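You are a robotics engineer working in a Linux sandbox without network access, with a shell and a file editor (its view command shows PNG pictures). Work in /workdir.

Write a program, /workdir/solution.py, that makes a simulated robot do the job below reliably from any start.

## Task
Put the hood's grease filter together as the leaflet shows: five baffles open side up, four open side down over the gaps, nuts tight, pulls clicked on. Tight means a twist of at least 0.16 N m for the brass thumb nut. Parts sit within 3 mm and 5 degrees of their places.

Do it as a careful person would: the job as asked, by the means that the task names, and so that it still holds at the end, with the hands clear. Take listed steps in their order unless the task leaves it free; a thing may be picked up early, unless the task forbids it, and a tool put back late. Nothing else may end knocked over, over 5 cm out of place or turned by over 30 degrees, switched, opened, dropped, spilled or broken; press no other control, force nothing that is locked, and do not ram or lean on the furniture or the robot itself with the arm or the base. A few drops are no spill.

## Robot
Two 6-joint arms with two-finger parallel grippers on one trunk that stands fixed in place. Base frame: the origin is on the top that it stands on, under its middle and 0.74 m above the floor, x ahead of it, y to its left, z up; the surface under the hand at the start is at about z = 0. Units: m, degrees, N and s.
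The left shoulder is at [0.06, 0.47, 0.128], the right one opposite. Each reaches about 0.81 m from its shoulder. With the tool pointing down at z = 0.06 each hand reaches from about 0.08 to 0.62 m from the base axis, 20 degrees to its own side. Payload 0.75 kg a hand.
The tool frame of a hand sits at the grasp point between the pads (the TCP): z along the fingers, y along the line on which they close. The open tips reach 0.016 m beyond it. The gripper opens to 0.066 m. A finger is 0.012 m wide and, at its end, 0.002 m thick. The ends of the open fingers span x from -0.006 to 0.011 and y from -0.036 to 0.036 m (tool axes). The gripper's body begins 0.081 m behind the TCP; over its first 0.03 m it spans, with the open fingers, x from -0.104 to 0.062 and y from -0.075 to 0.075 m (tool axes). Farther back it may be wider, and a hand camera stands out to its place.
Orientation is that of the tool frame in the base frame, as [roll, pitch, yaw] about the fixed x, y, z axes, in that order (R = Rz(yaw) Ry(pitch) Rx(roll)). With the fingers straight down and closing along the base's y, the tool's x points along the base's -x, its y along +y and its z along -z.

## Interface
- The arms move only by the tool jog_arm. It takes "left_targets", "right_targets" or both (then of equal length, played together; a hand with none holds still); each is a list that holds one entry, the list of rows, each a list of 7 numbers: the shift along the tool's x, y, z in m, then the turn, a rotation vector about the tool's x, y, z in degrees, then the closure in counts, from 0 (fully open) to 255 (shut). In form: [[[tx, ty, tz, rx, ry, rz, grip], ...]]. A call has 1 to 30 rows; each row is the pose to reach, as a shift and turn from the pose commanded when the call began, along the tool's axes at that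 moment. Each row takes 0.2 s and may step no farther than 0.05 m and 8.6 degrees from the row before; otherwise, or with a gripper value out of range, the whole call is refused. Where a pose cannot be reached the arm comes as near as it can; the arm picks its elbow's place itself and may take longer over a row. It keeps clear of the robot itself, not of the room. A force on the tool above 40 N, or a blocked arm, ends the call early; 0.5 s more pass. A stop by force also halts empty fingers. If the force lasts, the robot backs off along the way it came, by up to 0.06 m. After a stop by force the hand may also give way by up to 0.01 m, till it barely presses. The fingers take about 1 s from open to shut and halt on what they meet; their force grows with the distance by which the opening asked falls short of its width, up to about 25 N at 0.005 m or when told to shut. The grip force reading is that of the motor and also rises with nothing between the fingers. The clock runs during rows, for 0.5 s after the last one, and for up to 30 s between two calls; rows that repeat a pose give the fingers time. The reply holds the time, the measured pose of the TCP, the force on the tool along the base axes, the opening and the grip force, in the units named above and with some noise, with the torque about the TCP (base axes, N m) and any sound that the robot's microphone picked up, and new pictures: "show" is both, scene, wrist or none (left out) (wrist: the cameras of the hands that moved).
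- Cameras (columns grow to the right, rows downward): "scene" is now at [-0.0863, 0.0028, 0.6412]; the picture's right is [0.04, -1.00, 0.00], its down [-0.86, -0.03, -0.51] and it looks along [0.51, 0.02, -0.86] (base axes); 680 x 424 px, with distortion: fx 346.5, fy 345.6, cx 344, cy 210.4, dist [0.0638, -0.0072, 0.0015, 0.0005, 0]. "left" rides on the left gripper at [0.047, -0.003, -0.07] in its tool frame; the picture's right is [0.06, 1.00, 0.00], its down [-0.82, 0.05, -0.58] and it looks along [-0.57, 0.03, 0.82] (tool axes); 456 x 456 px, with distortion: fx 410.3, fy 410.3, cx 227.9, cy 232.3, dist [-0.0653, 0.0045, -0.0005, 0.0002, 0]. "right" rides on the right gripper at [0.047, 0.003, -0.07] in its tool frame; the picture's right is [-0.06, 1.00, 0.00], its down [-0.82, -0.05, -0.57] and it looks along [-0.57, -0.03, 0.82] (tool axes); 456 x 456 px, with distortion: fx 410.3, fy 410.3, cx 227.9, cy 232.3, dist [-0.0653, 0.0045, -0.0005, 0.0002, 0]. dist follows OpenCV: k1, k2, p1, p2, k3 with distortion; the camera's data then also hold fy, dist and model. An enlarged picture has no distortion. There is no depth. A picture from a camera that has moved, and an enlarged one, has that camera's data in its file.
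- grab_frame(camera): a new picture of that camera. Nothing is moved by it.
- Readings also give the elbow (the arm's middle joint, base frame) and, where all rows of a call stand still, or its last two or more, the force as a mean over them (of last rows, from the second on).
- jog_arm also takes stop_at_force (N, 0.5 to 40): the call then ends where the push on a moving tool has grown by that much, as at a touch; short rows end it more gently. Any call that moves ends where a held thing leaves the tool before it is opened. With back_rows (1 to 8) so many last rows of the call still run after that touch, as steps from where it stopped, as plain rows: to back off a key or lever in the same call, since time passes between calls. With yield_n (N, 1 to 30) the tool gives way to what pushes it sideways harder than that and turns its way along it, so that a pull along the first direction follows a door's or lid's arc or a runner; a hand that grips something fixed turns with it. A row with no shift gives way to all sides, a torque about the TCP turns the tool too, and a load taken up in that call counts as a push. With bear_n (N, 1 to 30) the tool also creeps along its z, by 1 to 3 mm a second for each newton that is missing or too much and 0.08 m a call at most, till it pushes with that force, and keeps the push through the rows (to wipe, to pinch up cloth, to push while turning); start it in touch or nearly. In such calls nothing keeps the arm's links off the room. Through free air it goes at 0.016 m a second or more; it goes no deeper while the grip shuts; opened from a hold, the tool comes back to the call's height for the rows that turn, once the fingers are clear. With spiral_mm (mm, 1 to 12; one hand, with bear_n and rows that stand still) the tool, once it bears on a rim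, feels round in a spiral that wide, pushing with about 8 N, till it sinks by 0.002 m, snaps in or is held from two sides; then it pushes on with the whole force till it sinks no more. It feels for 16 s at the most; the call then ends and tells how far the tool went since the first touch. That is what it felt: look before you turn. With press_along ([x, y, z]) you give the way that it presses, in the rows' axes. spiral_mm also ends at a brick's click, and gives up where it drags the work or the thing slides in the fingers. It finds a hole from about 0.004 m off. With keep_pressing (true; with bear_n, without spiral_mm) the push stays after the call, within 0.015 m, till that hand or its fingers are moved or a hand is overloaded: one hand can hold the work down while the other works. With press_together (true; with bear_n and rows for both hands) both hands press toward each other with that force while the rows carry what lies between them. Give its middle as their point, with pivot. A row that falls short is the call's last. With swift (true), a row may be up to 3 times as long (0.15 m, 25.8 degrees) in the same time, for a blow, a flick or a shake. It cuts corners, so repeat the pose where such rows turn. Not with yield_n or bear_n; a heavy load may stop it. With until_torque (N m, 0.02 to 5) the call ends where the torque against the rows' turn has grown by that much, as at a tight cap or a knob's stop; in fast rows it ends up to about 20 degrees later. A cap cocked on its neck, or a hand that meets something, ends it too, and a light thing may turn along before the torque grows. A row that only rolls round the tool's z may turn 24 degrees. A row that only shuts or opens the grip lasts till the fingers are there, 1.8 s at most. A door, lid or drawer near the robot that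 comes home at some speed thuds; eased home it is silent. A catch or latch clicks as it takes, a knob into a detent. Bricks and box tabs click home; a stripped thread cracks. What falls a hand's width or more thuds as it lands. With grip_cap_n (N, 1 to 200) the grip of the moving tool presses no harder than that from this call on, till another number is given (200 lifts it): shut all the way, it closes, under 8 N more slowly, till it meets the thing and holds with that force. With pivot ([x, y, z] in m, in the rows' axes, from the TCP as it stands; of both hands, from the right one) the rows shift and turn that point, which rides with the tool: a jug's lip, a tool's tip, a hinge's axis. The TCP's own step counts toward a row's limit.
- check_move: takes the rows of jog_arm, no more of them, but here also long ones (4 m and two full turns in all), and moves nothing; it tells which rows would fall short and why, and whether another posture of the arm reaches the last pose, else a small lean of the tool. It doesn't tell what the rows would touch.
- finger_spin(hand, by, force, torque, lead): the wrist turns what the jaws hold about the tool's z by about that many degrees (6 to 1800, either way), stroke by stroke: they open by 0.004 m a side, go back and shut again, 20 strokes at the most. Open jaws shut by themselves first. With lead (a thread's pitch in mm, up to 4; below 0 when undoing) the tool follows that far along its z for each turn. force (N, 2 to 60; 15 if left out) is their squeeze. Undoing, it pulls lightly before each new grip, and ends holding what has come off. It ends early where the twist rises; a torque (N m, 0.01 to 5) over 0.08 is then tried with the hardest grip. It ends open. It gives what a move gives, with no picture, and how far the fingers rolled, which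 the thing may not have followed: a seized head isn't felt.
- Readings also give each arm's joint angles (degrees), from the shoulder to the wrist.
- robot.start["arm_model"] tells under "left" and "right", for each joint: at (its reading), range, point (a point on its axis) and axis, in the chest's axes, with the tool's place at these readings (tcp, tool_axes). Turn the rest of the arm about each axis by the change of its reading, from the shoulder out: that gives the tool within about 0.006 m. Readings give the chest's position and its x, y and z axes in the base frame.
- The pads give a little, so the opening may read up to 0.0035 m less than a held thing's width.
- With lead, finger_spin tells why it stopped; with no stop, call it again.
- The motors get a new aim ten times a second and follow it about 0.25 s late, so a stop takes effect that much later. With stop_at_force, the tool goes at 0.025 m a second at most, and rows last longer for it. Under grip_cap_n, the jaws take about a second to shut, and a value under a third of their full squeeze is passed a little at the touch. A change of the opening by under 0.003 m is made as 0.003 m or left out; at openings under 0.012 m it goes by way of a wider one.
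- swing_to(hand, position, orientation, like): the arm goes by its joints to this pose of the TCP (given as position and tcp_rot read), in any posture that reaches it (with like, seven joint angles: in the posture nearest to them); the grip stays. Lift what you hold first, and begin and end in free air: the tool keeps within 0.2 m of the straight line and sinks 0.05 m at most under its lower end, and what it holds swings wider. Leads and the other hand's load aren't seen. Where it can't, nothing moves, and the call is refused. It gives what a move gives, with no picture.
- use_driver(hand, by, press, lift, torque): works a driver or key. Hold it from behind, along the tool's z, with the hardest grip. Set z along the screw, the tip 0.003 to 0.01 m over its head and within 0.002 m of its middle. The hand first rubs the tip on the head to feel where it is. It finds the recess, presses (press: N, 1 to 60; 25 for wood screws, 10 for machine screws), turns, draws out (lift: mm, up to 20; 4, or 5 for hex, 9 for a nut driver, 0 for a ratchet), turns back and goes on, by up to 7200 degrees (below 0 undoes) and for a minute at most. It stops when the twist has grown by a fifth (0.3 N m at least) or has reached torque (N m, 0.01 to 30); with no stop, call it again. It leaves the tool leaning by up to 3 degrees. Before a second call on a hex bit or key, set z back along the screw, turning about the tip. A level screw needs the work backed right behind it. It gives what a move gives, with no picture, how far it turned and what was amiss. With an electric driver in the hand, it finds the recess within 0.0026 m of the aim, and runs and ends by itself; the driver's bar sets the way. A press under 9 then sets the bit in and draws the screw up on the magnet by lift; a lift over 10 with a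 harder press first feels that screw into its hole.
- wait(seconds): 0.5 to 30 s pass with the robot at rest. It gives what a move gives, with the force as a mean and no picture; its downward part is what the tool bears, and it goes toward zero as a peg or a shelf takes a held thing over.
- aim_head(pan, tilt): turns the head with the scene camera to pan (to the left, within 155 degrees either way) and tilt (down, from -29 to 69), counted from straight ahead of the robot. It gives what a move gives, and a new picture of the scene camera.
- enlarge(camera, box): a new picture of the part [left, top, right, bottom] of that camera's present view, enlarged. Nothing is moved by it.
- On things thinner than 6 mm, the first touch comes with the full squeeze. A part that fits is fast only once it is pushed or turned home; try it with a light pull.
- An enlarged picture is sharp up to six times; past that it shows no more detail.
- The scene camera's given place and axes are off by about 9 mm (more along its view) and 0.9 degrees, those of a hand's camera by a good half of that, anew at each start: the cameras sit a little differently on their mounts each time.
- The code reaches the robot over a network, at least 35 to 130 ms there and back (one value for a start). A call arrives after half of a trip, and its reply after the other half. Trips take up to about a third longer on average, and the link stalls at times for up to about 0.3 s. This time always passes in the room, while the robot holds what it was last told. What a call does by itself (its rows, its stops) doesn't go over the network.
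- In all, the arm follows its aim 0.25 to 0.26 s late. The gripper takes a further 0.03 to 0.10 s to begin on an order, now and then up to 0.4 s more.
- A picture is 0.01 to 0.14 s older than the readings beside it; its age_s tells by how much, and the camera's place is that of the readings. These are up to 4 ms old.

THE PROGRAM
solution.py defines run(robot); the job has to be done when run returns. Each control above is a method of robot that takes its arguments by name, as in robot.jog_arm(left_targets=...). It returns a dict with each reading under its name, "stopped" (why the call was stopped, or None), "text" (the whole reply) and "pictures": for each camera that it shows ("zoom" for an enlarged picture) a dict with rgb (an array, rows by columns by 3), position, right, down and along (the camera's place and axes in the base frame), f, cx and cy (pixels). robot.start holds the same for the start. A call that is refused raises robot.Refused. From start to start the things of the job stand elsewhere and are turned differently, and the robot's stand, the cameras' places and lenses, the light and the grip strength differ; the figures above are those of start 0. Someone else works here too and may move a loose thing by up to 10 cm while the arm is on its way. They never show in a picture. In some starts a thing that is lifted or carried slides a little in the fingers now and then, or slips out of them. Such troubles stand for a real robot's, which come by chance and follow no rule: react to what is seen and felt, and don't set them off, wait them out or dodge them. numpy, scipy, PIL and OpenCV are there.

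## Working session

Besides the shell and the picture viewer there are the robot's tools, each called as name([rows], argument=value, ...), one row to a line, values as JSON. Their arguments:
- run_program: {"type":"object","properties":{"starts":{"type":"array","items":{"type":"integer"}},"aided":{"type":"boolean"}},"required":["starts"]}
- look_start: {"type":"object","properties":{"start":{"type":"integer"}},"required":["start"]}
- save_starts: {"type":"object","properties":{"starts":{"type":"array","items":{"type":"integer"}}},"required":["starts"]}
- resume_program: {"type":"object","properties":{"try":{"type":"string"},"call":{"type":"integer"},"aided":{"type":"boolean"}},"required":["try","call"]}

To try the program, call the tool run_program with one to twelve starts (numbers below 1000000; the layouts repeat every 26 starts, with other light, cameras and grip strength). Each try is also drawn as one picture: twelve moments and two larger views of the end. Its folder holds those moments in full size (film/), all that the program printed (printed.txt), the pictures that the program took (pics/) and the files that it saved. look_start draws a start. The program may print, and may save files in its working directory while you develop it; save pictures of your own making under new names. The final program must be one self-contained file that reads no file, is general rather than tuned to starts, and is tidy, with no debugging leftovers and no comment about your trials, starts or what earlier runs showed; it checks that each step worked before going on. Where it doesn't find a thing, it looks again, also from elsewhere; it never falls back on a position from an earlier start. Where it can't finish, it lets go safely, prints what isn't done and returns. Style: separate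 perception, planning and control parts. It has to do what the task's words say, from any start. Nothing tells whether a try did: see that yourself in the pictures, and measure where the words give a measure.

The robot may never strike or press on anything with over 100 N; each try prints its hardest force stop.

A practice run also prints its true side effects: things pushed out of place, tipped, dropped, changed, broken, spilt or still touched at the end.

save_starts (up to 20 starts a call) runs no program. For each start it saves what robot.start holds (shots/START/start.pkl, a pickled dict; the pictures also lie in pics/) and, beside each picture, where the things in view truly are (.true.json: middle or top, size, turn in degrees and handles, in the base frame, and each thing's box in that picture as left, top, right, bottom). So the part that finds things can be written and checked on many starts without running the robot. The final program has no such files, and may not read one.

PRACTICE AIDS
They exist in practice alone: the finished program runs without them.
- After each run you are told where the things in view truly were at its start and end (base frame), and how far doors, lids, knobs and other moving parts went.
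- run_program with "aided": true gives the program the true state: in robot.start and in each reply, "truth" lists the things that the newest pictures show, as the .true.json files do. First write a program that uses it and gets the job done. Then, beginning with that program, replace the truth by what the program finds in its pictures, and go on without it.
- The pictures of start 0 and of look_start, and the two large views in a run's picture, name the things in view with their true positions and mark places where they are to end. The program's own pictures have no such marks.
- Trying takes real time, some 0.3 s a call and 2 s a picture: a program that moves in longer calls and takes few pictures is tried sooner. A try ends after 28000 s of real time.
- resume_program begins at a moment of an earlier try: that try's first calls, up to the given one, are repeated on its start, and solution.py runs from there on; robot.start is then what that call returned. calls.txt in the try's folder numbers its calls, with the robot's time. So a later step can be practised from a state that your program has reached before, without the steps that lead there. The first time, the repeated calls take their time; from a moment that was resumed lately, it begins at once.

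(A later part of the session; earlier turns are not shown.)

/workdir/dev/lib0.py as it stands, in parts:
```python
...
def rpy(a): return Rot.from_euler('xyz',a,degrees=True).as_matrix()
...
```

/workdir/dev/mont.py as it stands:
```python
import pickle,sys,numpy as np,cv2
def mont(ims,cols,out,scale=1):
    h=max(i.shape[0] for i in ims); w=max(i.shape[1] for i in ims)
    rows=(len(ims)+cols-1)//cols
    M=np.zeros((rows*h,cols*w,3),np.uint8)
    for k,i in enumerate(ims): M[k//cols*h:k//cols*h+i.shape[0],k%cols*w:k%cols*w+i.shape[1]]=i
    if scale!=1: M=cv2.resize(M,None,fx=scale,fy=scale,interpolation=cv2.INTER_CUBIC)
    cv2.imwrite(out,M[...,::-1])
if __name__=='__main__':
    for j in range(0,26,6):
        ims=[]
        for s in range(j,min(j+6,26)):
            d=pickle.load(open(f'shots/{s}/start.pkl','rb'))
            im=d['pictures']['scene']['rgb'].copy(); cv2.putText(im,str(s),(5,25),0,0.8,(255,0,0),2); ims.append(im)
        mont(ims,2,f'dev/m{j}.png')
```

View /workdir/dev/a.png

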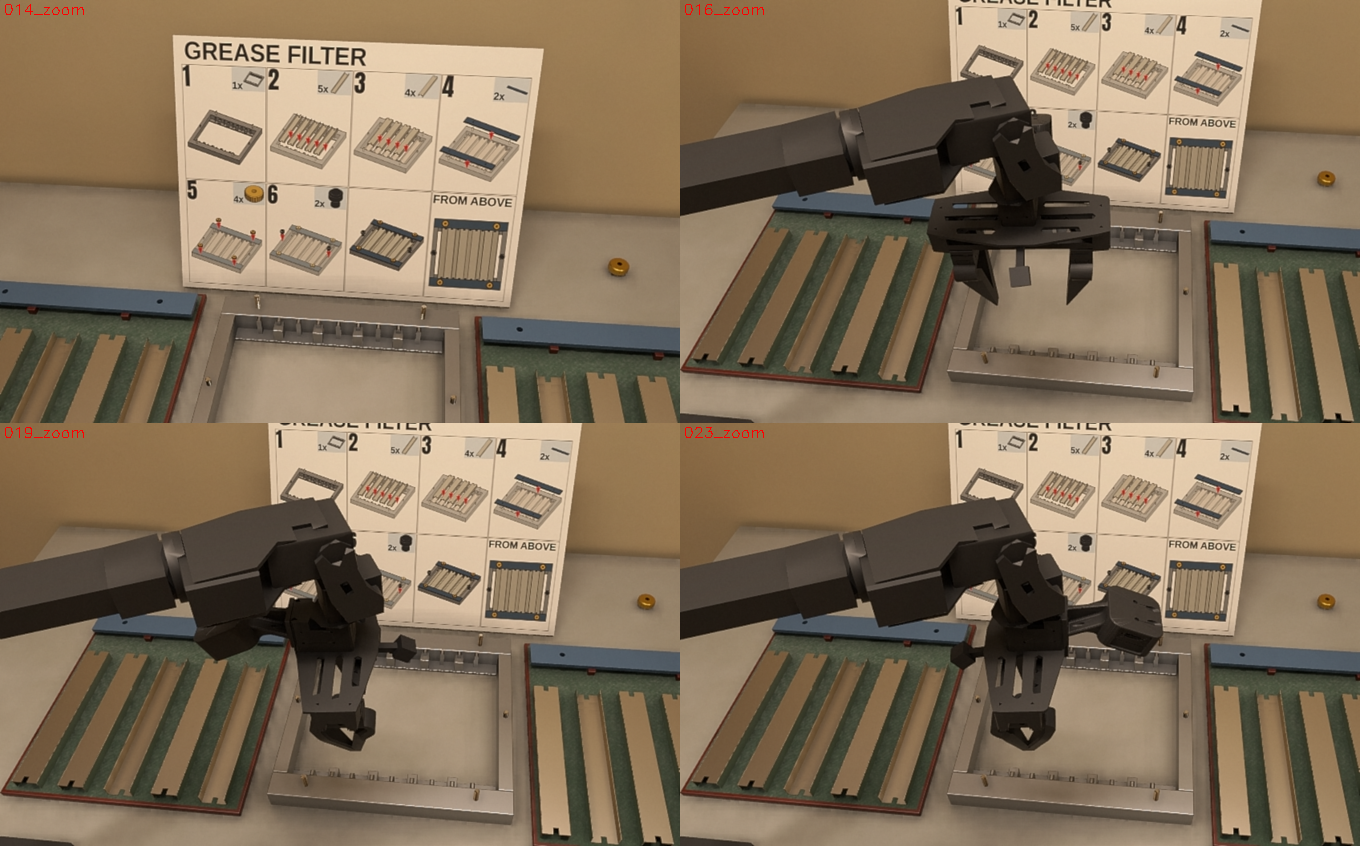

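View /workdir/dev/b.png

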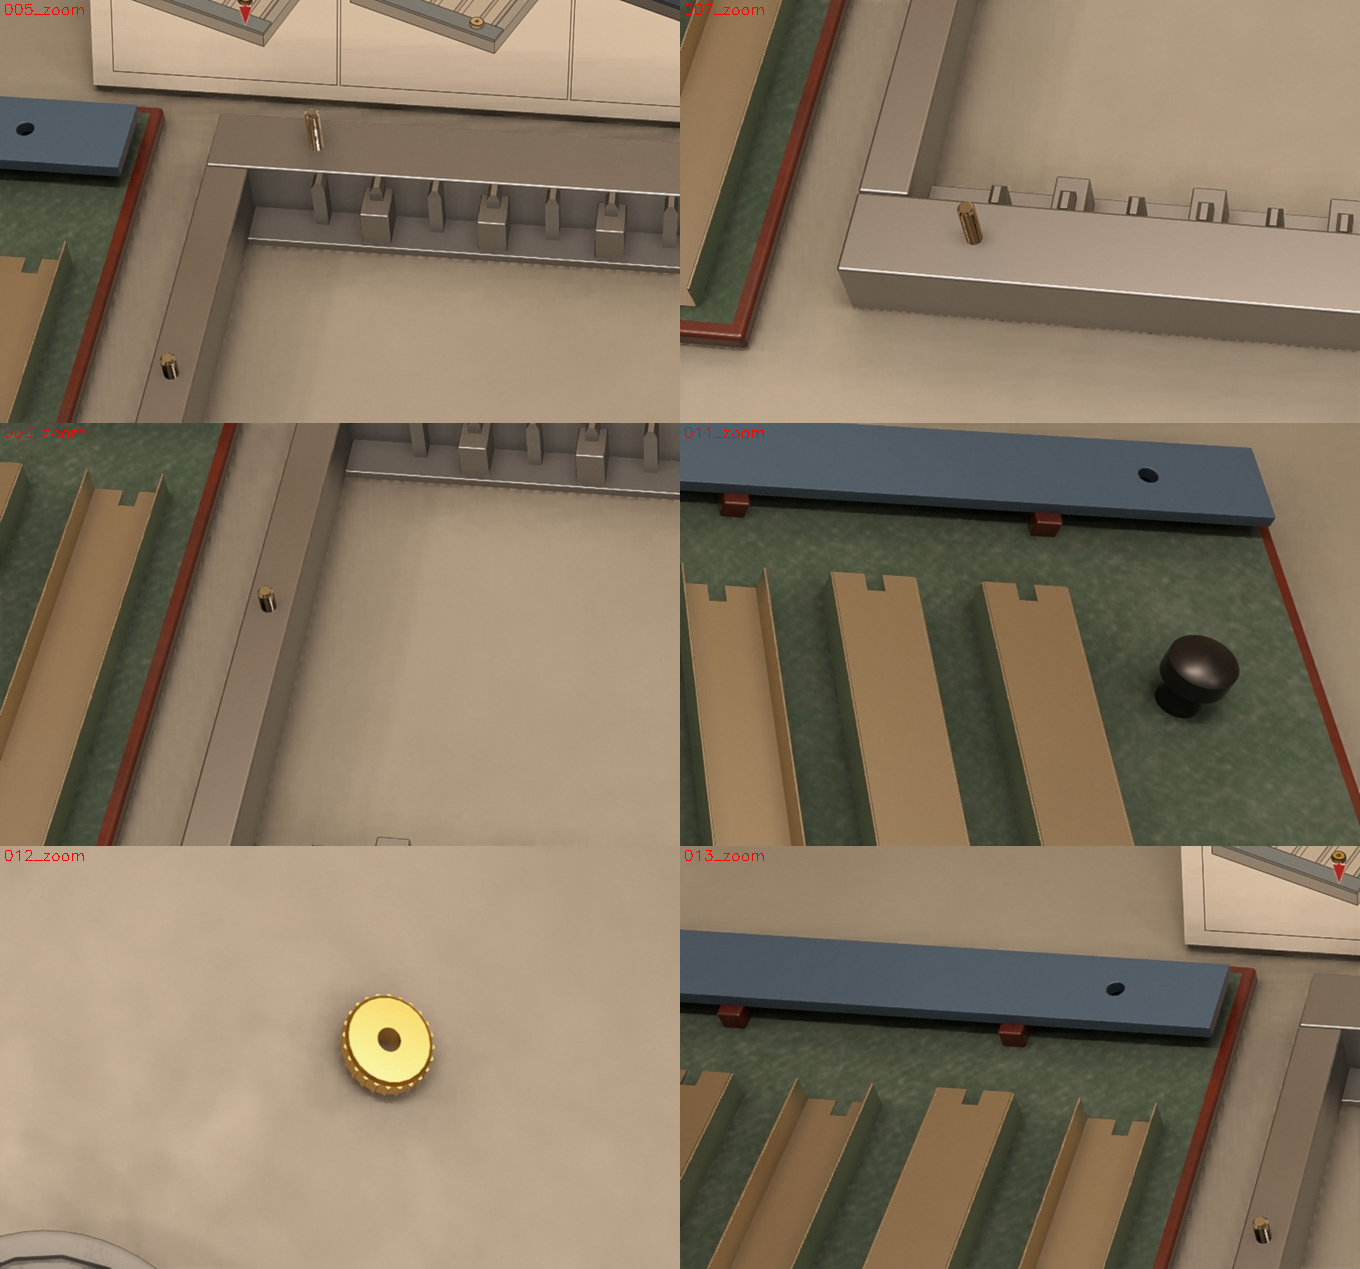

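```bash
cd /workdir; cat > dev/meas0.py <<'E'
import pickle,numpy as np
log=pickle.load(open('runs/006_start0/log.pkl','rb'))
def bp(n,uv,z):
    p=log[n][2]['pictures']['zoom']; d=p['along']+p['right']*(uv[0]-p['cx'])/p['f']+p['down']*(uv[1]-p['cy'])/p['f']
    return ((p['position']+d*(z-p['position'][2])/d[2])*1000).round(1)
for name,n,uv,z in [('far outer L',5,(220,116),.03),('far inner L',5,(207,164),.03),('side inner',5,(247,168),.03),('stud base',5,(316,149),.03),('stud top',5,(312,114),.049),
 ('tab1top',5,(321,174),.03),('blk1 top front',5,(376,216),.02),('blk1 bot',5,(376,240),.004),('blkL',5,(361,215),.02),('blkR',5,(391,217),.02),('tab2',5,(436,180),.03),('tab3',5,(554,187),.03),('ledge',5,(249,239),.004),('ledge back',5,(256,207),.004),('peg',5,(170,374),.03),('pegtop',5,(168,358),.04),
 ('near outer top',7,(839-680,268),.03),('near outer bot',7,(854-680,306),.0),('near inner',7,(860-680,194),.03),('stud',7,(973-680,240),.03),('stud top',7,(966-680,208),.049),
 ('leaf BL',14,(184,286),0.0),('leaf BR',14,(510,306),0.0)]:
    print(name,bp(n,uv,z))
for n,uv in ((14,(173,35)),(14,(544,49))):
    for z in (.2,.22,.24,.26,.28): print(bp(n,uv,z),end=' ')
    print()
E
python3 dev/meas0.py
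```

```text
far outer L [510.3 207.6  30. ]
far inner L [482.8 207.3  30. ]
side inner [482.3 190.5  30. ]
stud base [495.8 164.2  30. ]
stud top [497.5 164.5  49. ]
tab1top [482.1 159.7  30. ]
blk1 top front [470.4 135.7  20. ]
blk1 bot [471.1 136.8   4. ]
blkL [470.3 141.9  20. ]
blkR [470.5 129.5  20. ]
tab2 [483.7 112.4  30. ]
tab3 [484.9  64.   30. ]
ledge [466.2 189.4   4. ]
ledge back [484.  189.9   4. ]
peg [375.3 198.7  30. ]
pegtop [375.3 198.1  40. ]
near outer top [239.6 205.1  30. ]
near outer bot [241.  205.6   0. ]
near inner [267.8 205.   30. ]
stud [254.5 162.8  30. ]
stud top [255.9 162.9  49. ]
leaf BL [552.7 276.    0. ]
leaf BR [ 560.5 -149.8    0. ]
[829.3 325.7 200. ] [789.5 311.7 220. ] [749.7 297.8 240. ] [709.9 283.8 260. ] [670.1 269.9 280. ] 
[ 842.2 -172.2  200. ] [ 801.8 -164.2  220. ] [ 761.4 -156.3  240. ] [ 721.  -148.3  260. ] [ 680.6 -140.3  280. ] 
```

```bash
mkdir -p /workdir/src; cd /workdir; cat > src/a_geometry.py <<'E'
"""Assembles the cooker hood's grease filter with two arms.

The file has five parts: geometry, part models, perception, control and planning.
Lengths are in metres, angles in radians unless a name says otherwise, and a pose is a 4 x 4 matrix.
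"""
import itertools
import math

import cv2
import numpy as np
from scipy.optimize import least_squares, linear_sum_assignment
from scipy.spatial import ConvexHull
from scipy.spatial.transform import Rotation

MM = 0.001
DEG = math.pi / 180
X, Y, Z = np.eye(3)
SIDES = ("left", "right")


# ======================================================================================
# Geometry
# ======================================================================================

def rot(vector):
    """Rotation matrix of a rotation vector."""
    return cv2.Rodrigues(np.asarray(vector, float))[0]


def rotvec(matrix):
    return Rotation.from_matrix(matrix[:3, :3]).as_rotvec()


def pose(position=(0, 0, 0), rotation=None):
    result = np.eye(4)
    result[:3, 3] = position
    if rotation is not None:
        result[:3, :3] = rotation[:3, :3]
    return result


def shift(x=0.0, y=0.0, z=0.0):
    return pose((x, y, z))


def turn(axis, angle):
    return pose(rotation=rot(np.asarray(axis) * angle))


def flat(x, y, z, yaw):
    return pose((x, y, z), rot(Z * yaw))


def inv(t):
    return pose(-t[:3, :3].T @ t[:3, 3], t[:3, :3].T)


def nudge(six):
    """The small pose given by a shift and a rotation vector."""
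    return pose(six[:3], rot(six[3:6]))


def offset(t):
    """Shift and rotation vector of a pose."""
    return np.r_[t[:3, 3], rotvec(t)]


def moved(t, six):
    """The pose shifted and turned about its own origin, along the world's axes."""
    return pose(t[:3, 3] + six[:3], rot(six[3:6]) @ t[:3, :3])


def gap(start, end):
    """What `moved` needs to get from one pose to the other."""
    return np.r_[end[:3, 3] - start[:3, 3], rotvec(end[:3, :3] @ start[:3, :3].T)]


def carry(t, points):
    return np.asarray(points, float) @ t[:3, :3].T + t[:3, 3]


def norm(vector):
    return float(np.linalg.norm(vector))


def unit(vector):
    return np.asarray(vector, float) / norm(vector)


def wrap(angle, period=2 * math.pi):
    return (angle + period / 2) % period - period / 2


def heading(t):
    """Direction of a pose's x axis, seen from above."""
    return math.atan2(t[1, 0], t[0, 0])


def spread(shift_mm, turn_deg):
    """Six standard deviations; each argument is one number or three."""
    return np.r_[np.ones(3) * shift_mm * MM, np.ones(3) * turn_deg * DEG]


def box(x, y, z):
    return np.array(list(itertools.product(x, y, z)), float)


def lathe(profile, x=0.0, y=0.0, sides=24):
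    """Corners of an upright round body with the given (radius, height) rings."""
    angles = np.arange(sides) * 2 * math.pi / sides
    return np.array([[x + r * math.cos(a), y + r * math.sin(a), z] for r, z in profile for a in angles])


class Shape:
    """A union of convex solids (given by their corners, in mm), with points sampled along its edges."""

    def __init__(self, solids, holes=(), step=2.0):
        hulls = [ConvexHull(np.asarray(corners) * MM) for corners in solids]
        self.corners = np.vstack([hull.points[hull.vertices] for hull in hulls])
        faces = [np.unique(hull.equations.round(7), axis=0) for hull in hulls]
        self.planes = np.vstack(faces)
        self.first_plane = np.cumsum([0] + [len(f) for f in faces[:-1]])
        edges = [edge for hull in hulls for edge in self._hull_edges(hull, step * MM)]
        edges += [self._hole_edge(*hole) for hole in holes]
        points, tangents, side_a, side_b, kind = (np.concatenate(column) for column in zip(*edges))
        edge = np.concatenate([np.full(len(e[0]), i) for i, e in enumerate(edges)])
        keep = (kind == self.RIM) | self._on_outline(points, tangents, kind)
        self.points, self.tangents, self.kind, self.edge = points[keep], tangents[keep], kind[keep], edge[keep]
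        self.side_a, self.side_b = side_a[keep], side_b[keep]

    CREASE, ROUND, RIM = 0, 1, 2

    def _hull_edges(self, hull, step):
        for i, (triangle, neighbours) in enumerate(zip(hull.simplices, hull.neighbors)):
            for k, j in enumerate(neighbours):
                a, b = hull.equations[i, :3], hull.equations[j, :3]
                if j < i or a @ b > 0.9999:
                    continue
                start, end = hull.points[np.delete(triangle, k)]
                count = max(1, round(norm(end - start) / step))
                points = start + np.outer((np.arange(count) + 0.5) / count, end - start)
                kind = self.ROUND if a @ b > math.cos(32 * DEG) else self.CREASE
                yield (points, *(np.tile(v, (count, 1)) for v in (unit(end - start), a, b)), np.full(count, kind))

    def _hole_edge(self, x, y, z, radius, facing):
        angles = np.arange(16) * math.pi / 8
        tangents = np.c_[-np.sin(angles), np.cos(angles), np.zeros(16)]
        normals = np.tile(Z * facing, (16, 1))
        return lathe([(radius, z)], x, y, 16) * MM, tangents, normals, normals, np.full(16, self.RIM)

    def _on_outline(self, points, tangents, kind):
        """False where an edge of one solid is buried in the union or lies in one of its faces."""
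        u = np.cross(tangents, unit([0.31, 0.57, 0.76]))
        u /= np.linalg.norm(u, axis=1, keepdims=True)
        v = np.cross(tangents, u)
        angles = np.arange(12) * math.pi / 6 + 0.05
        filled = sum((self.distance(points + 0.1 * MM * (u * math.cos(a) + v * math.sin(a))) < 0).astype(int)
                     for a in angles)
        return np.where(kind == self.ROUND, filled <= 6, (filled != 6) & (filled < 12))

    def distance(self, points):
        """A lower bound of the distance from the surface; negative inside."""
        heights = points @ self.planes[:, :3].T + self.planes[:, 3]
        return np.maximum.reduceat(heights, self.first_plane, axis=1).min(axis=1)

    def hides(self, eye, points, margin=-0.12 * MM):
        """Whether the shape, grown by the margin, lies between the eye and each point."""
        at_eye = self.planes[:, :3] @ eye + self.planes[:, 3] - margin
        slope = (points - eye) @ self.planes[:, :3].T
        slope[np.abs(slope) < 1e-12] = 1e-12
        crossing = -at_eye / slope
        enter = np.maximum.reduceat(np.where(slope < 0, crossing, 0.0), self.first_plane, axis=1)
        leave = np.minimum.reduceat(np.where(slope > 0, crossing, 1.0), self.first_plane, axis=1)
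        return (np.maximum(enter, 0.0) < np.minimum(leave, 1.0)).any(axis=1)

    def facing(self, eye):
        """Indices of the edge points that can show to an eye, before hiding is considered."""
        towards = eye - self.points
        a, b = (towards * self.side_a).sum(axis=1) > 0, (towards * self.side_b).sum(axis=1) > 0
        return np.flatnonzero(np.where(self.kind == self.ROUND, a != b, a | b))
E
cat > src/c_fit.py <<'E'
# ======================================================================================
# Perception: fitting shapes to pictures
# ======================================================================================

class View:
    """One picture with its lens and the camera pose that the robot reports for it."""

    def __init__(self, picture):
        self.rgb = np.ascontiguousarray(picture["rgb"])
        self.size = np.array(self.rgb.shape[1::-1])
        self.focal = np.array([picture["f"], picture.get("fy", picture["f"])], float)
        self.centre = np.array([picture["cx"], picture["cy"]], float) - PIXEL_CENTRE
        self.lens = np.array(picture.get("dist", np.zeros(5)), float)
        axes = np.c_[picture["right"], picture["down"], picture["along"]]
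        self.reported = pose(picture["position"], Rotation.from_matrix(axes).as_matrix())
        self.log = np.log(self.rgb.astype(np.float32) + 20.0)
        self._maps = {}

    def project(self, points):
        """Pixels of points given in the camera's axes."""
        xy = points[:, :2] / np.maximum(points[:, 2:], 1e-3)
        if self.lens.any():
            k1, k2, p1, p2, _ = self.lens
            x, y = np.clip(xy, -2.0, 2.0).T
            r2 = x * x + y * y
            radial = 1 + k1 * r2 + k2 * r2 * r2
            xy = np.c_[x * radial + 2 * p1 * x * y + p2 * (r2 + 2 * x * x),
                       y * radial + 2 * p2 * x * y + p1 * (r2 + 2 * y * y)]
        return xy * self.focal + self.centre

    def rays(self, pixels):
        """Directions, in the camera's axes, of the given pixels."""
        matrix = np.array([[self.focal[0], 0, self.centre[0]], [0, self.focal[1], self.centre[1]], [0, 0, 1]])
        xy = cv2.undistortPoints(np.asarray(pixels, float).reshape(-1, 1, 2), matrix, self.lens).reshape(-1, 2)
        return np.c_[xy, np.ones(len(xy))]

    def contains(self, pixels, border=3):
        return ((pixels >= border) & (pixels <= self.size - 1 - border)).all(axis=1)

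    def edge_map(self, blur):
        """Edge strength between 0 and 1, as a vector at twice the angle of the edge's normal."""
        if 0 not in self._maps:
            smooth = cv2.GaussianBlur(self.log, (0, 0), 0.9)
            gx, gy = (cv2.Sobel(smooth, cv2.CV_32F, dx, 1 - dx, scale=0.125) for dx in (1, 0))
            xx, yy, xy = (cv2.GaussianBlur((a * b).mean(axis=2), (0, 0), 0.9)
                          for a, b in ((gx, gx), (gy, gy), (gx, gy)))
            floor = 4 * float(np.median(xx + yy)) + 0.012 ** 2
            self._maps[0] = np.dstack([xx - yy, 2 * xy]) / (xx + yy + floor)[..., None]
        if blur not in self._maps:
            self._maps[blur] = cv2.GaussianBlur(self._maps[0], (0, 0), blur)
        return self._maps[blur]

    def edge_profiles(self, pixels, normals, reach):
        """Strength of steps and thin lines across each pixel, at half-pixel offsets along its normal."""
        across = np.arange(-reach - 3, reach + 3.1, 0.5)
        along = np.array([-2.0, -1.0, 0.0, 1.0, 2.0])
        grid = (pixels[:, None, None] + across[None, None, :, None] * normals[:, None, None]
                + along[None, :, None, None] * (normals[:, ::-1] * [-1, 1])[:, None, None])
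        grid = grid.reshape(len(pixels), -1, 2).astype(np.float32)
        values = cv2.remap(self.log, grid, None, cv2.INTER_LINEAR, borderMode=cv2.BORDER_REPLICATE)
        values = values.reshape(len(pixels), len(along), -1, 3).mean(axis=1)
        s = np.arange(-3, 3.1, 0.5) / 0.9
        odd, even = s * np.exp(-s * s / 2), (1 - s * s) * np.exp(-s * s / 2)
        even -= even.mean()
        windows = np.lib.stride_tricks.sliding_window_view(values, len(s), axis=1)
        energy = (windows @ odd) ** 2 + 0.8 * (windows @ even) ** 2
        return across[6:-6], np.sqrt(energy.mean(axis=2)) / odd.clip(0).sum()


class Sight:
    """A shape in a view. `place` gives its pose in the camera's axes from the unknowns of a fit.

    `blockers` are (shape, place, margin) of whatever may hide it, and `select` picks among its edge points.
    """

    def __init__(self, view, shape, place, blockers=(), select=None, most=500):
        self.view, self.shape, self.place = view, shape, place
        self.blockers, self.select, self.most = blockers, select, most
        self.chosen = self.weight = None
        self.support = 0.0

    def choose(self, x):
        """Picks the edge points that should be visible."""
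        shape, in_camera = self.shape, self.place(x)
        eye = inv(in_camera)[:3, 3]
        index = shape.facing(eye)
        if self.select:
            index = index[self.select(shape.points[index])]
        points = carry(in_camera, shape.points[index])
        pixels = self.view.project(points)
        ahead = self.view.project(points + MM * shape.tangents[index] @ in_camera[:3, :3].T) - pixels
        length = np.linalg.norm(ahead, axis=1)
        good = self.view.contains(pixels) & (points[:, 2] > 0.02)
        good &= length > 0.3 * MM * self.view.focal[0] / np.maximum(points[:, 2], 0.02)
        cells = np.c_[pixels // 5, np.arctan2(ahead[:, 1], ahead[:, 0]) % math.pi // 0.8, shape.edge[index]][good]
        index = index[good][np.unique(cells, axis=0, return_index=True)[1]]
        if len(index) > 3 * self.most:
            index = np.random.default_rng(0).choice(index, 3 * self.most, replace=False)
        index = index[~shape.hides(eye, shape.points[index])]
        for other, place, margin in self.blockers:
            to_other = inv(place(x))
            index = index[~other.hides(to_other[:3, 3], carry(to_other @ in_camera, shape.points[index]), margin)]
        if len(index) > self.most:
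            index = np.random.default_rng(0).choice(index, self.most, replace=False)
        self.chosen = index
        self.weight = np.bincount(shape.edge[index], minlength=1)[shape.edge[index]] ** -0.4

    def pixels(self, x, ahead=0.0):
        points = self.shape.points[self.chosen] + ahead * self.shape.tangents[self.chosen]
        return self.view.project(carry(self.place(x), points))

    def linearise(self, x):
        """Pixels of the chosen points, their edge normals, and how the pixels move with the unknowns."""
        pixels = self.pixels(x)
        along = self.pixels(x, 0.1 * MM) - pixels
        normals = along[:, ::-1] * [-1, 1] / (np.linalg.norm(along, axis=1, keepdims=True) + 1e-12)
        slopes = np.stack([self.pixels(x + step) - pixels for step in np.eye(len(x)) * 1e-5], axis=2) / 1e-5
        return pixels, normals, slopes


class Fit:
    """The unknowns (zero mean, with the given deviations) that best lay the sights' edges on their pictures."""

    def __init__(self, sights, deviations, search=True, start=None):
        self.deviations = np.asarray(deviations, float)
        self.x = np.zeros(len(deviations)) if start is None else np.array(start, float)
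        self.information = np.zeros((len(deviations),) * 2)
        self.support, self.all = 0.0, sights
        if not self._choose():
            return
        if search:
            self._search()
            if not self._choose():
                return
        for reach in (5, 4, 3, 2, 2, 2):
            self._refine(reach)

    @property
    def uncertainty(self):
        return np.sqrt(np.diag(np.linalg.inv(self.information + np.diag(self.deviations ** -2.0))))

    def _choose(self):
        for sight in self.all:
            sight.choose(self.x)
        self.sights = [sight for sight in self.all if len(sight.chosen) >= 4]
        return bool(self.sights)

    def _search(self, tries=1200):
        """Coarse to fine random search for the place where most edge points meet edges of their direction."""
        random = np.random.default_rng(1)
        models = []
        for sight in self.sights:
            pixels, normals, slopes = sight.linearise(self.x)
            some = random.permutation(len(pixels))[:max(60, 450 // len(self.sights))]
            nx, ny = normals[some].T
            direction = np.c_[nx * nx - ny * ny, 2 * nx * ny] * sight.weight[some, None]
            direction *= sight.weight.sum() / sight.weight[some].sum()
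            models.append((sight.view, pixels[some], slopes[some] * self.deviations, direction.astype(np.float32)))
        total = sum(sight.weight.sum() for sight in self.sights)
        slopes = np.concatenate([m[2] for m in models]).reshape(-1, len(self.x))
        gains, modes = np.linalg.eigh(2 * slopes.T @ slopes / len(slopes))
        gains = np.sqrt(gains.clip(1e-9))

        def scores(steps, blur):
            score = np.zeros(len(steps))
            for view, pixels, slope, direction in models:
                grid = (pixels.ravel() + steps @ slope.reshape(-1, len(self.x)).T).astype(np.float32)
                found = cv2.remap(view.edge_map(blur), grid.reshape(len(steps), -1, 2), None, cv2.INTER_LINEAR)
                score += found.reshape(len(steps), -1) @ direction.ravel()
            prior = ((steps + self.x / self.deviations) ** 2).sum(axis=1)
            return score / total * max(1.0, blur / 2) - 0.004 * prior

        steps = np.vstack([np.zeros(len(self.x)), random.normal(size=(2 * tries, len(self.x)))])
        blurs = [b for b in (14, 9, 6, 4, 4, 2.5, 2.5) if b < 0.45 * gains.max()] + [1.5, 1.5, 1.0]
        for blur in blurs:
            best = steps[np.argsort(-scores(steps, blur))[:tries // 20]]
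            parents = best[(len(best) * random.random(tries) ** 2).astype(int)]
            scale = np.minimum(0.6, blur / gains) * random.uniform(0.2, 1.1, (tries, 1))
            steps = np.vstack([best, parents + (random.normal(size=parents.shape) * scale) @ modes.T])
        self.x = self.x + steps[np.argmax(scores(steps, 1.0))] * self.deviations

    def _refine(self, reach):
        """One robust least-squares step towards the nearest strong edges."""
        rows, misses, weights, shares = [], [], [], []
        for sight in self.sights:
            pixels, normals, slopes = sight.linearise(self.x)
            offsets, strength = sight.view.edge_profiles(pixels, normals, reach + 1)
            middle = strength[:, 1:-1]
            peak = (middle >= strength[:, :-2]) & (middle > strength[:, 2:])
            clarity = middle / (middle + 0.08)
            merit = peak * clarity * np.exp(-0.5 * (offsets[1:-1] / (0.7 * reach)) ** 2)
            row, best = np.arange(len(pixels)), merit.argmax(axis=1)
            before, at, after = (strength[row, best + k] for k in range(3))
            miss = offsets[best + 1] + 0.25 * ((before - after) / (before - 2 * at + after - 1e-9)).clip(-1, 1)
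            trust = peak[row, best] * at ** 2 / (at ** 2 + 0.045 ** 2) * sight.view.contains(pixels, 1)
            sight.support = float((sight.weight * trust * (np.abs(miss) < 1.6)).sum() / sight.weight.sum())
            rows.append(np.einsum("ni,nik->nk", normals, slopes))
            misses.append(miss)
            weights.append(sight.weight * trust)
            shares.append(sight.weight.sum())
        rows, misses, weights = np.vstack(rows), np.concatenate(misses), np.concatenate(weights)
        prior, step = np.diag(self.deviations ** -2.0), np.zeros(len(self.x))
        for _ in range(4):
            robust = weights / (1 + ((misses - rows @ step) / (0.45 * reach)) ** 2) / 1.3 ** 2
            self.information = rows.T @ (rows * robust[:, None])
            step = np.linalg.solve(self.information + prior, rows.T @ (robust * misses) - prior @ self.x)
        self.x = self.x + step
        self.support = float(np.average([sight.support for sight in self.sights], weights=shares))
E
cat > dev/cad.py <<'E'
import sys,pickle,time
exec(open('/workdir/src/a_geometry.py').read()); PIXEL_CENTRE=0.5
exec(open('/workdir/src/c_fit.py').read())
P0=dict(top=30,inner=108,side=128,sidetop=30,ledge=4,ledgex=91,pitch=48,tabw=2.6,tabx=100,tabz=24,tipw=1.2,tipx=102,tipz=28,blkw=6,blkx=95,blkz=20,utabz=24,utipz=28,studx=122,study=100,studr=3,pegy=136,pegr=3,pegz=39)
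def frame_shape(p):
    g=type('g',(),p); S=[]
    for s in (1,-1):
        S+=[box((s*g.inner,s*136),(-144,144),(0,g.top)),box((-g.inner,g.inner),(s*g.side,s*144),(0,g.sidetop)),box((s*g.ledgex,s*g.inner),(-g.side,g.side),(0,g.ledge))]
        for k in range(-4,5):
            y=k*g.pitch/2
            z0,z1,z2=(g.blkz,g.utabz,g.utipz) if k%2 else (g.ledge,g.tabz,g.tipz)
            S.append(np.vstack([box((s*g.tabx,s*g.inner),(y-g.tabw,y+g.tabw),(z0,z1)),box((s*g.tipx,s*g.inner),(y-g.tipw,y+g.tipw),(z2,))]))
            if k%2: S.append(box((s*g.blkx,s*g.inner),(y-g.blkw,y+g.blkw),(g.ledge,g.blkz)))
        for t in (1,-1): S.append(lathe([(g.studr,g.top),(g.studr,49)],s*g.studx,t*g.study,16))
        S.append(lathe([(g.pegr,g.sidetop),(g.pegr,g.pegz)],0,s*g.pegy,16))
    return Shape(S)
def draw(view,sights,x,k=1,col=(255,0,0)):
    im=cv2.resize(view.rgb,None,fx=k,fy=k,interpolation=cv2.INTER_CUBIC)
    for s in sights:
        if s.view is not view or s.chosen is None or not len(s.chosen): continue
        a=s.pixels(x,-0.0004); b=s.pixels(x,0.0004)
        for u,v in zip(a,b):
            cv2.line(im,tuple((((u+.5)*k-.5)*16).astype(int)),tuple((((v+.5)*k-.5)*16).astype(int)),col,1,cv2.LINE_AA,4)
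    return im
def save(name,im): cv2.imwrite(name,im[...,::-1])
if __name__=='__main__':
    from mont import mont
    log=pickle.load(open('runs/006_start0/log.pkl','rb'))
    t=time.time(); F=frame_shape(P0); print(len(F.points),len(F.planes),time.time()-t)
    W=shift(0.37,0.07,0)
    views=[View(log[n][2]['pictures']['zoom']) for n in range(4,11)]
    sights=[Sight(v,F,lambda x,v=v: inv(v.reported@nudge(x))@W) for v in views]
    t=time.time(); f=Fit(sights[:1],spread(6,0.7)); print(f.x*1000,f.support,time.time()-t)
    t=time.time(); f=Fit(sights,spread(6,0.7),search=False,start=f.x); print(f.x*1000,f.support,f.uncertainty*1000,time.time()-t)
    mont([draw(v,sights,f.x,2)[a:a+420,b:b+680] for v,(a,b) in zip([views[1],views[1],views[3],views[3]],[(160,340),(160,680),(300,280),(300,680)])],2,'dev/a.png')
E
python3 dev/cad.py
```

```text
5312 354 0.21455764770507812
[-3.64030788  0.26370823 -7.15005418 -5.95396853 -3.87722344 10.9011575 ] 0.7531004773600063 0.16549181938171387
[-5.03407711  2.74536089 -6.41877901 -2.71536502 -1.98122641 10.66880009] 0.6112505253116216 [0.55587152 0.53843689 0.206274   0.66397172 0.67693999 0.45082259] 0.24906563758850098
```

View /workdir/dev/a.png

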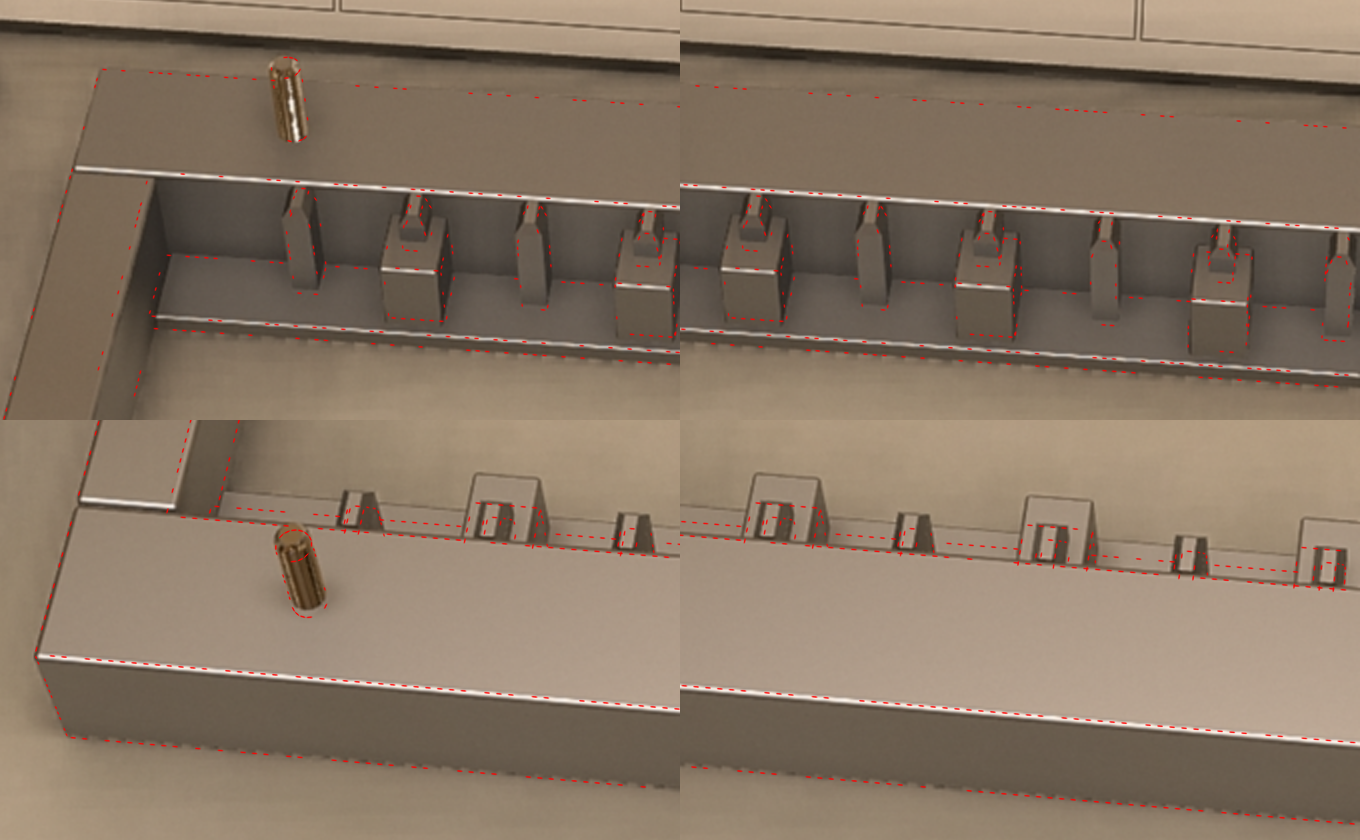

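```bash
cd /workdir; cat > dev/cad2.py <<'E'
exec(open('/workdir/dev/cad.py').read().split("if __name__")[0])
log=pickle.load(open('runs/006_start0/log.pkl','rb'))
V={n:View(log[n][2]['pictures']['zoom']) for n in range(4,11)}
W=shift(0.37,0.07,0)
far=lambda u,v:(5,((u+340+.5)/2-.5,(v+160+.5)/2-.5)); near=lambda u,v:(7,((u+280+.5)/2-.5,(v-420+300+.5)/2-.5))
C=[(far(158,317),'ledgex,side,ledge'),(far(168,255),'inner,side,ledge'),(far(383,268),'blkx,1.5*pitch+blkw,blkz'),(far(438,270),'blkx,1.5*pitch-blkw,blkz'),
(far(385,320),'blkx,1.5*pitch+blkw,ledge'),(far(392,217),'inner,1.5*pitch+blkw,blkz'),(far(403,239),'tabx,1.5*pitch+tabw,blkz'),(far(427,240),'tabx,1.5*pitch-tabw,blkz'),(far(402,218),'tabx,1.5*pitch+tabw,utabz'),
(far(408,208),'tipx,1.5*pitch+tipw,utipz'),(far(420,208),'tipx,1.5*pitch-tipw,utipz'),(far(411,193),'inner,1.5*pitch+tipw,utipz'),
(far(294,289),'tabx,2*pitch+tabw,ledge'),(far(320,290),'tabx,2*pitch-tabw,ledge'),(far(284,213),'tabx,2*pitch+tabw,tabz'),(far(291,203),'tipx,2*pitch+tipw,tipz'),(far(296,187),'inner,2*pitch+tipw,tipz'),
(near(225,492),'-ledgex,side,ledge'),(near(474,474),'-blkx,1.5*pitch+blkw,blkz'),(near(538,478),'-blkx,1.5*pitch-blkw,blkz'),(near(479,502),'-tabx,1.5*pitch+tabw,utabz'),(near(488,503),'-tipx,1.5*pitch+tipw,utipz'),(near(349,491),'-tipx,2*pitch+tipw,tipz'),
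(near(313,600),'-studx,study,top'),(near(290,534),'-studx,study,49'),(far(293,135),'studx,study,top'),(far(284,65),'studx,study,49'),
(far(100,69),'136,144,top'),(far(74,168),'inner,144,top'),(near(36,657),'-136,144,top'),(near(66,737),'-136,144,0'),(near(78,506),'-inner,144,top'),(near(176,512),'-inner,side,sidetop'),(far(153,178),'inner,side,sidetop'),
((5,(168,358)),'0,pegy,pegz'),((5,(171,374)),'0,pegy,sidetop'),((5,(610.5,232)),'blkx,-.5*pitch,blkz')]
keys=list(P0)
def res(z):
    p=dict(zip(keys,z[6:])); r=[]
    for (n,uv),e in C:
        v=V[n]; r+=list(v.project(carry(inv(v.reported@nudge(z[:6]/1000))@W,[np.array(eval(e,{},p))*MM]))[0]-uv)
    return np.r_[r,z[:3]/6,z[3:6]/10,(z[6:]-list(P0.values()))/10]
s=least_squares(res,np.r_[np.zeros(6),list(P0.values())]); print(s.x[:6].round(1),{k:round(float(v),1) for k,v in zip(keys,s.x[6:])}); print(np.abs(s.fun[:2*len(C)]).max())
E
python3 dev/cad2.py
```

```text
[-4.   3.4 -2.3 -3.6 -4.2 11.2] {'top': 27.9, 'inner': 106.2, 'side': 126.5, 'sidetop': 28.0, 'ledge': 4.1, 'ledgex': 88.8, 'pitch': 48.2, 'tabw': 2.6, 'tabx': 99.6, 'tabz': 27.2, 'tipw': 1.1, 'tipx': 100.8, 'tipz': 28.9, 'blkw': 5.8, 'blkx': 91.2, 'blkz': 21.8, 'utabz': 27.9, 'utipz': 29.5, 'studx': 120.6, 'study': 100.4, 'studr': 3.0, 'pegy': 135.5, 'pegr': 3.0, 'pegz': 37.9}
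2.338285015714206
```

```bash
cd /workdir; cat > dev/fing.py <<'E'
exec(open('/workdir/dev/cad.py').read().split("if __name__")[0])
from mont import mont
from lib0 import rpy
ims=[]
for c in ('left','right'):
    acc=0
    for s in range(26):
        d=pickle.load(open(f'shots/{s}/start.pkl','rb')); p=d['pictures'][c]; v=View(p)
        T=pose(d[c+'_position'],rpy(d[c+'_tcp_rot'])); M=inv(T)@v.reported
        if s<4: print(c,p['f'],p['cx'],p['cy'],p['dist'],(M[:3,3]*1000).round(1),np.degrees(rotvec(M)).round(2))
        acc=acc+cv2.GaussianBlur(p['rgb'].max(2),(0,0),1).__lt__(50)*1.0
        if s in(1,2,3): ims.append((255*(p['rgb']/255)**0.6).astype(np.uint8))
    ims.append(np.dstack([(acc/26*255).astype(np.uint8)]*3))
mont(ims,4,'dev/a.png',0.75)
E
python3 dev/fing.py
```

```text
left 410.3 227.9 232.3 [-0.0653  0.0045 -0.0005  0.0002  0.    ] [ 47.5  -2.3 -69.7] [-27.95 -26.46  83.65]
left 410.3 227.9 232.3 [-0.0653  0.0045 -0.0005  0.0002  0.    ] [ 46.8  -3.  -70.1] [-27.95 -26.48  83.69]
left 410.3 227.9 232.3 [-0.0653  0.0045 -0.0005  0.0002  0.    ] [ 46.8  -3.  -69.8] [-28.16 -26.45  83.71]
left 410.3 227.9 232.3 [-0.0653  0.0045 -0.0005  0.0002  0.    ] [ 47.1  -3.4 -70. ] [-28.16 -26.52  83.67]
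right 410.3 227.9 232.3 [-0.0653  0.0045 -0.0005  0.0002  0.    ] [ 46.9   3.  -70.1] [-26.71 -28.5   90.23]
right 410.3 227.9 232.3 [-0.0653  0.0045 -0.0005  0.0002  0.    ] [ 47.5   2.  -70. ] [-26.8  -28.51  90.29]
right 410.3 227.9 232.3 [-0.0653  0.0045 -0.0005  0.0002  0.    ] [ 47.9   2.8 -70. ] [-26.82 -28.52  90.29]
right 410.3 227.9 232.3 [-0.0653  0.0045 -0.0005  0.0002  0.    ] [ 48.1   3.  -70.3] [-26.91 -28.63  90.29]
```

View /workdir/dev/a.png

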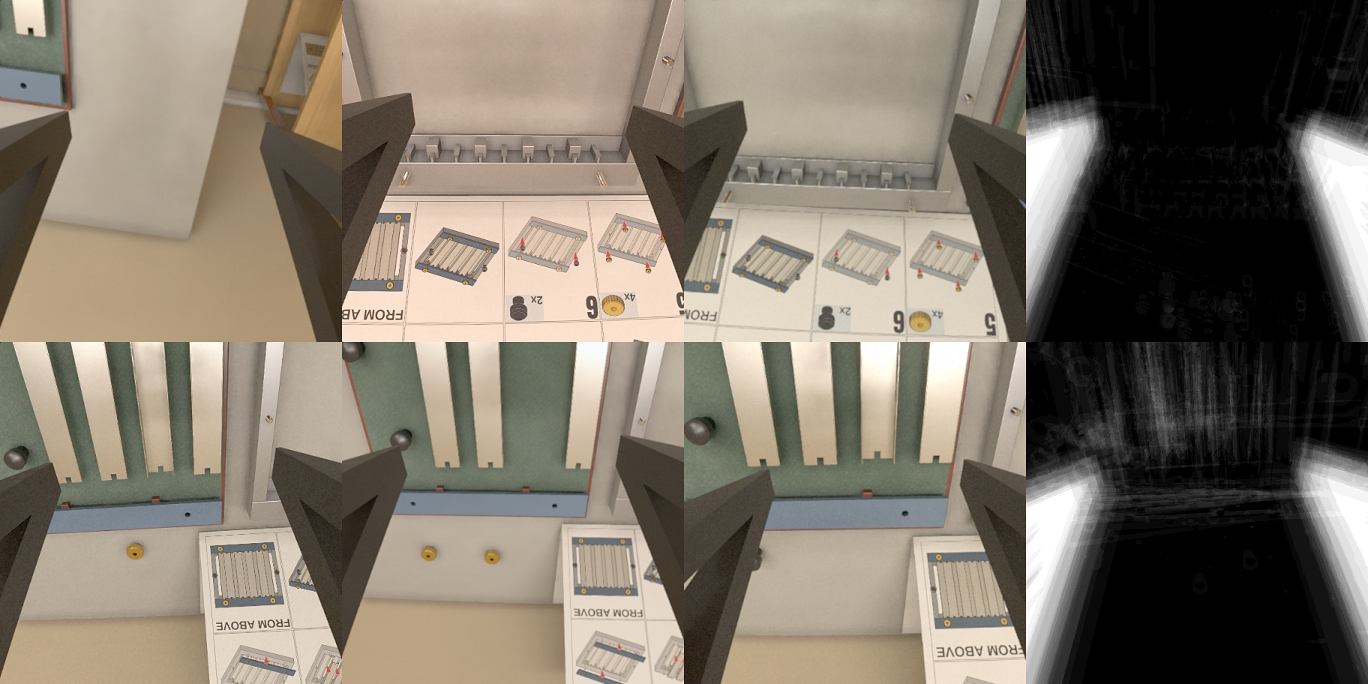

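```bash
cd /workdir; cat > dev/fing2.py <<'E'
exec(open('/workdir/dev/cad.py').read().split("if __name__")[0])
from mont import mont
from lib0 import rpy
Ms={}
for c in ('left','right'):
    a=[]
    for s in range(26):
        d=pickle.load(open(f'shots/{s}/start.pkl','rb')); v=View(d['pictures'][c])
        a.append(offset(inv(pose(d[c+'_position'],rpy(d[c+'_tcp_rot'])))@v.reported))
    print(c,(np.mean(a,0)*[1000,1000,1000,1/DEG,1/DEG,1/DEG]).round(2),(np.std(a,0)*[1000,1000,1000,1/DEG,1/DEG,1/DEG]).round(2))
    Ms[c]=nudge(np.mean(a,0))
pickle.dump(Ms,open('dev/mounts.pkl','wb'))
d=pickle.load(open(f'shots/0/start.pkl','rb')); v=View(d['pictures']['left']); M=Ms['left']
for uv,y in (((94,131),-33),((99,170),-33),((0,396),-33),((0,171),-33),((383,148),33),((373,185),33),((456,393),33),((456,195),33),((65,193),-33),((0,228),-33),((0,315),-33)):
    r=M[:3,:3]@v.rays([uv])[0]; print(uv,((M[:3,3]+r*(y*MM-M[1,3])/r[1])*1000).round(1))
E
python3 dev/fing2.py
```

```text
left [ 47.17  -2.86 -69.93 -28.07 -26.44  83.66] [0.41 0.4  0.17 0.07 0.07 0.05]
right [ 47.16   2.78 -69.79 -26.85 -28.53  90.22] [0.95 0.53 0.89 0.06 0.06 0.05]
(94, 131) [  8.7 -33.   24.7]
(99, 170) [ -1.9 -33.   24.8]
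(0, 396) [ -7.9 -33.  -36.1]
(0, 171) [ 20.1 -33.  -19.3]
(383, 148) [13.5 33.  12.6]
(373, 185) [ 4.6 33.  12.2]
(456, 393) [ -2.6  33.  -36.5]
(456, 195) [ 19.2  33.  -17.7]
(65, 193) [  4.8 -33.    1.2]
(0, 228) [ 13.1 -33.  -23.2]
(0, 315) [  2.3 -33.  -29.6]
```

```bash
cd /workdir; cat > dev/fing3.py <<'E'
exec(open('/workdir/dev/cad.py').read().split("if __name__")[0])
from mont import mont
Ms=pickle.load(open('dev/mounts.pkl','rb'))
class PShape:
    """finite-difference parametric shape"""
def fingers(g,w=66):
    S=[]
    for s in (1,-1):
        P=[]
        for z,x0,x1,t0 in ((16,g[0],g[1],0.6),(-50,g[2],g[3],g[4])):
            P+=[(x0,s*w/2,z),(x1,s*w/2,z),(x0,s*(w/2+t0),z),(x1+(g[5] if z<0 else 0),s*(w/2+t0),z)]
        S.append(np.array(P))
    return S
# direct corner/line approach: fit inner-face edges only
def edges(g,w=66):
    P=[];T=[]
    for s in (1,-1):
        for a,b,n in (((g[0],0,16),(g[1],0,16),6),((g[0],0,16),(g[2],0,-50),30),((g[1],g[5],16),(g[3],g[4],-50),30)):
            a=np.array(a,float);b=np.array(b,float)
            for p in (a,b): p[1]=s*(w/2+p[1])
            for t in (np.arange(n)+.5)/n: P.append(a+t*(b-a)); T.append(unit(b-a))
    return np.array(P)*MM,np.array(T)
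class Lines:
    def __init__(s,P,T): s.points,s.tangents=P,T; s.edge=np.arange(len(P))//6
    def facing(s,e): return np.arange(len(s.points))
    def hides(s,e,p,m=0): return np.zeros(len(p),bool)
data=[(c,View(pickle.load(open(f'shots/{s}/start.pkl','rb'))['pictures'][c])) for s in range(26) for c in ('left','right')]
g=np.array([1.3,11,-7,24,16,0.5]); xs=[None]*len(data)
for it in range(5):
    L=Lines(*edges(g)); rows=[];H=np.zeros((6,6));b=np.zeros(6);sup=[]
    for i,(c,v) in enumerate(data):
        s=Sight(v,L,lambda x,c=c: inv(Ms[c]@nudge(x)))
        f=Fit([s],spread(3.5,0.4),search=it<2,start=xs[i] if it>=2 else None); xs[i]=f.x; sup.append(f.support)
        if f.support<0.75: continue
        px,n,J=s.linearise(f.x); J=np.einsum('ni,nik->nk',n,J)
        G=np.stack([((v.project(carry(s.place(f.x),edges(g+e*.01)[0][s.chosen]))-px)*n).sum(1)/.01 for e in np.eye(6)],1)
        o,st=v.edge_profiles(px,n,3); m=o[st.argmax(1)]; w=1/(1+m**2)
        A=J.T@(J*w[:,None])+np.diag(spread(3.5,.4)**-2.); B=J.T@(G*w[:,None]); bx=J.T@(w*m)-f.x/spread(3.5,.4)**2
        H+=G.T@(G*w[:,None])-B.T@np.linalg.solve(A,B); b+=G.T@(w*m)-B.T@np.linalg.solve(A,bx)
    g=g+np.linalg.solve(H+np.diag([.01,.01,.01,1,.01,.1]),b); a=np.array(xs)[np.array(sup)>.75]
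    print(g.round(2),np.percentile(sup,[5,25,50]).round(2),len(a),(a.mean(0)*1000).round(1),(a.std(0)*1000).round(1))
ims=[]
for i in (0,1,2,3,4,5):
    c,v=data[i]; s=Sight(v,L,lambda x,c=c: inv(Ms[c]@nudge(x))); s.choose(xs[i]); ims.append(draw(v,[s],xs[i])[100:])
mont(ims,3,'dev/a.png')
print(xs[0]*1000,xs[1]*1000)
E
python3 dev/fing3.py
```

```text
[ -0.71   9.28 -10.67  20.9   12.92  -0.52] [0.58 0.65 0.69] 11 [-0.4 -3.1 -7.6 -9.6 -0.5  1.1] [1.6 3.  3.9 3.8 4.  5.4]
[ -1.8    9.37 -12.54  19.88   9.65  -2.43] [0.74 0.81 0.86] 49 [-0.6 -0.6 -2.5 -6.  -1.1 -0.4] [2.8 2.8 5.9 5.3 6.5 5.3]
[ -2.41   8.48 -13.32  21.58   4.32  -1.54] [0.73 0.85 0.91] 46 [-0.4  0.7 -1.6 -2.4 -0.9 -0. ] [2.5 3.  5.6 4.7 6.8 5.3]
[ -2.39   8.32 -13.31  22.58   2.26  -1.03] [0.82 0.91 0.93] 51 [-0.3  1.  -1.  -0.8 -1.  -0.1] [2.9 3.2 5.8 4.6 6.2 5.7]
[ -2.17   8.45 -13.08  23.08   1.68  -0.83] [0.89 0.92 0.95] 52 [-0.3  1.1 -0.9  0.3 -0.9 -0.2] [2.8 3.1 5.9 5.5 6.5 6.1]
[ -1.18931524   4.02128549   0.24726928  -3.18096422 -10.1330723
  -7.70279503] [ 4.88495209 -3.94556589 -2.75031176  9.62314594 13.35619839 10.22874534]
```

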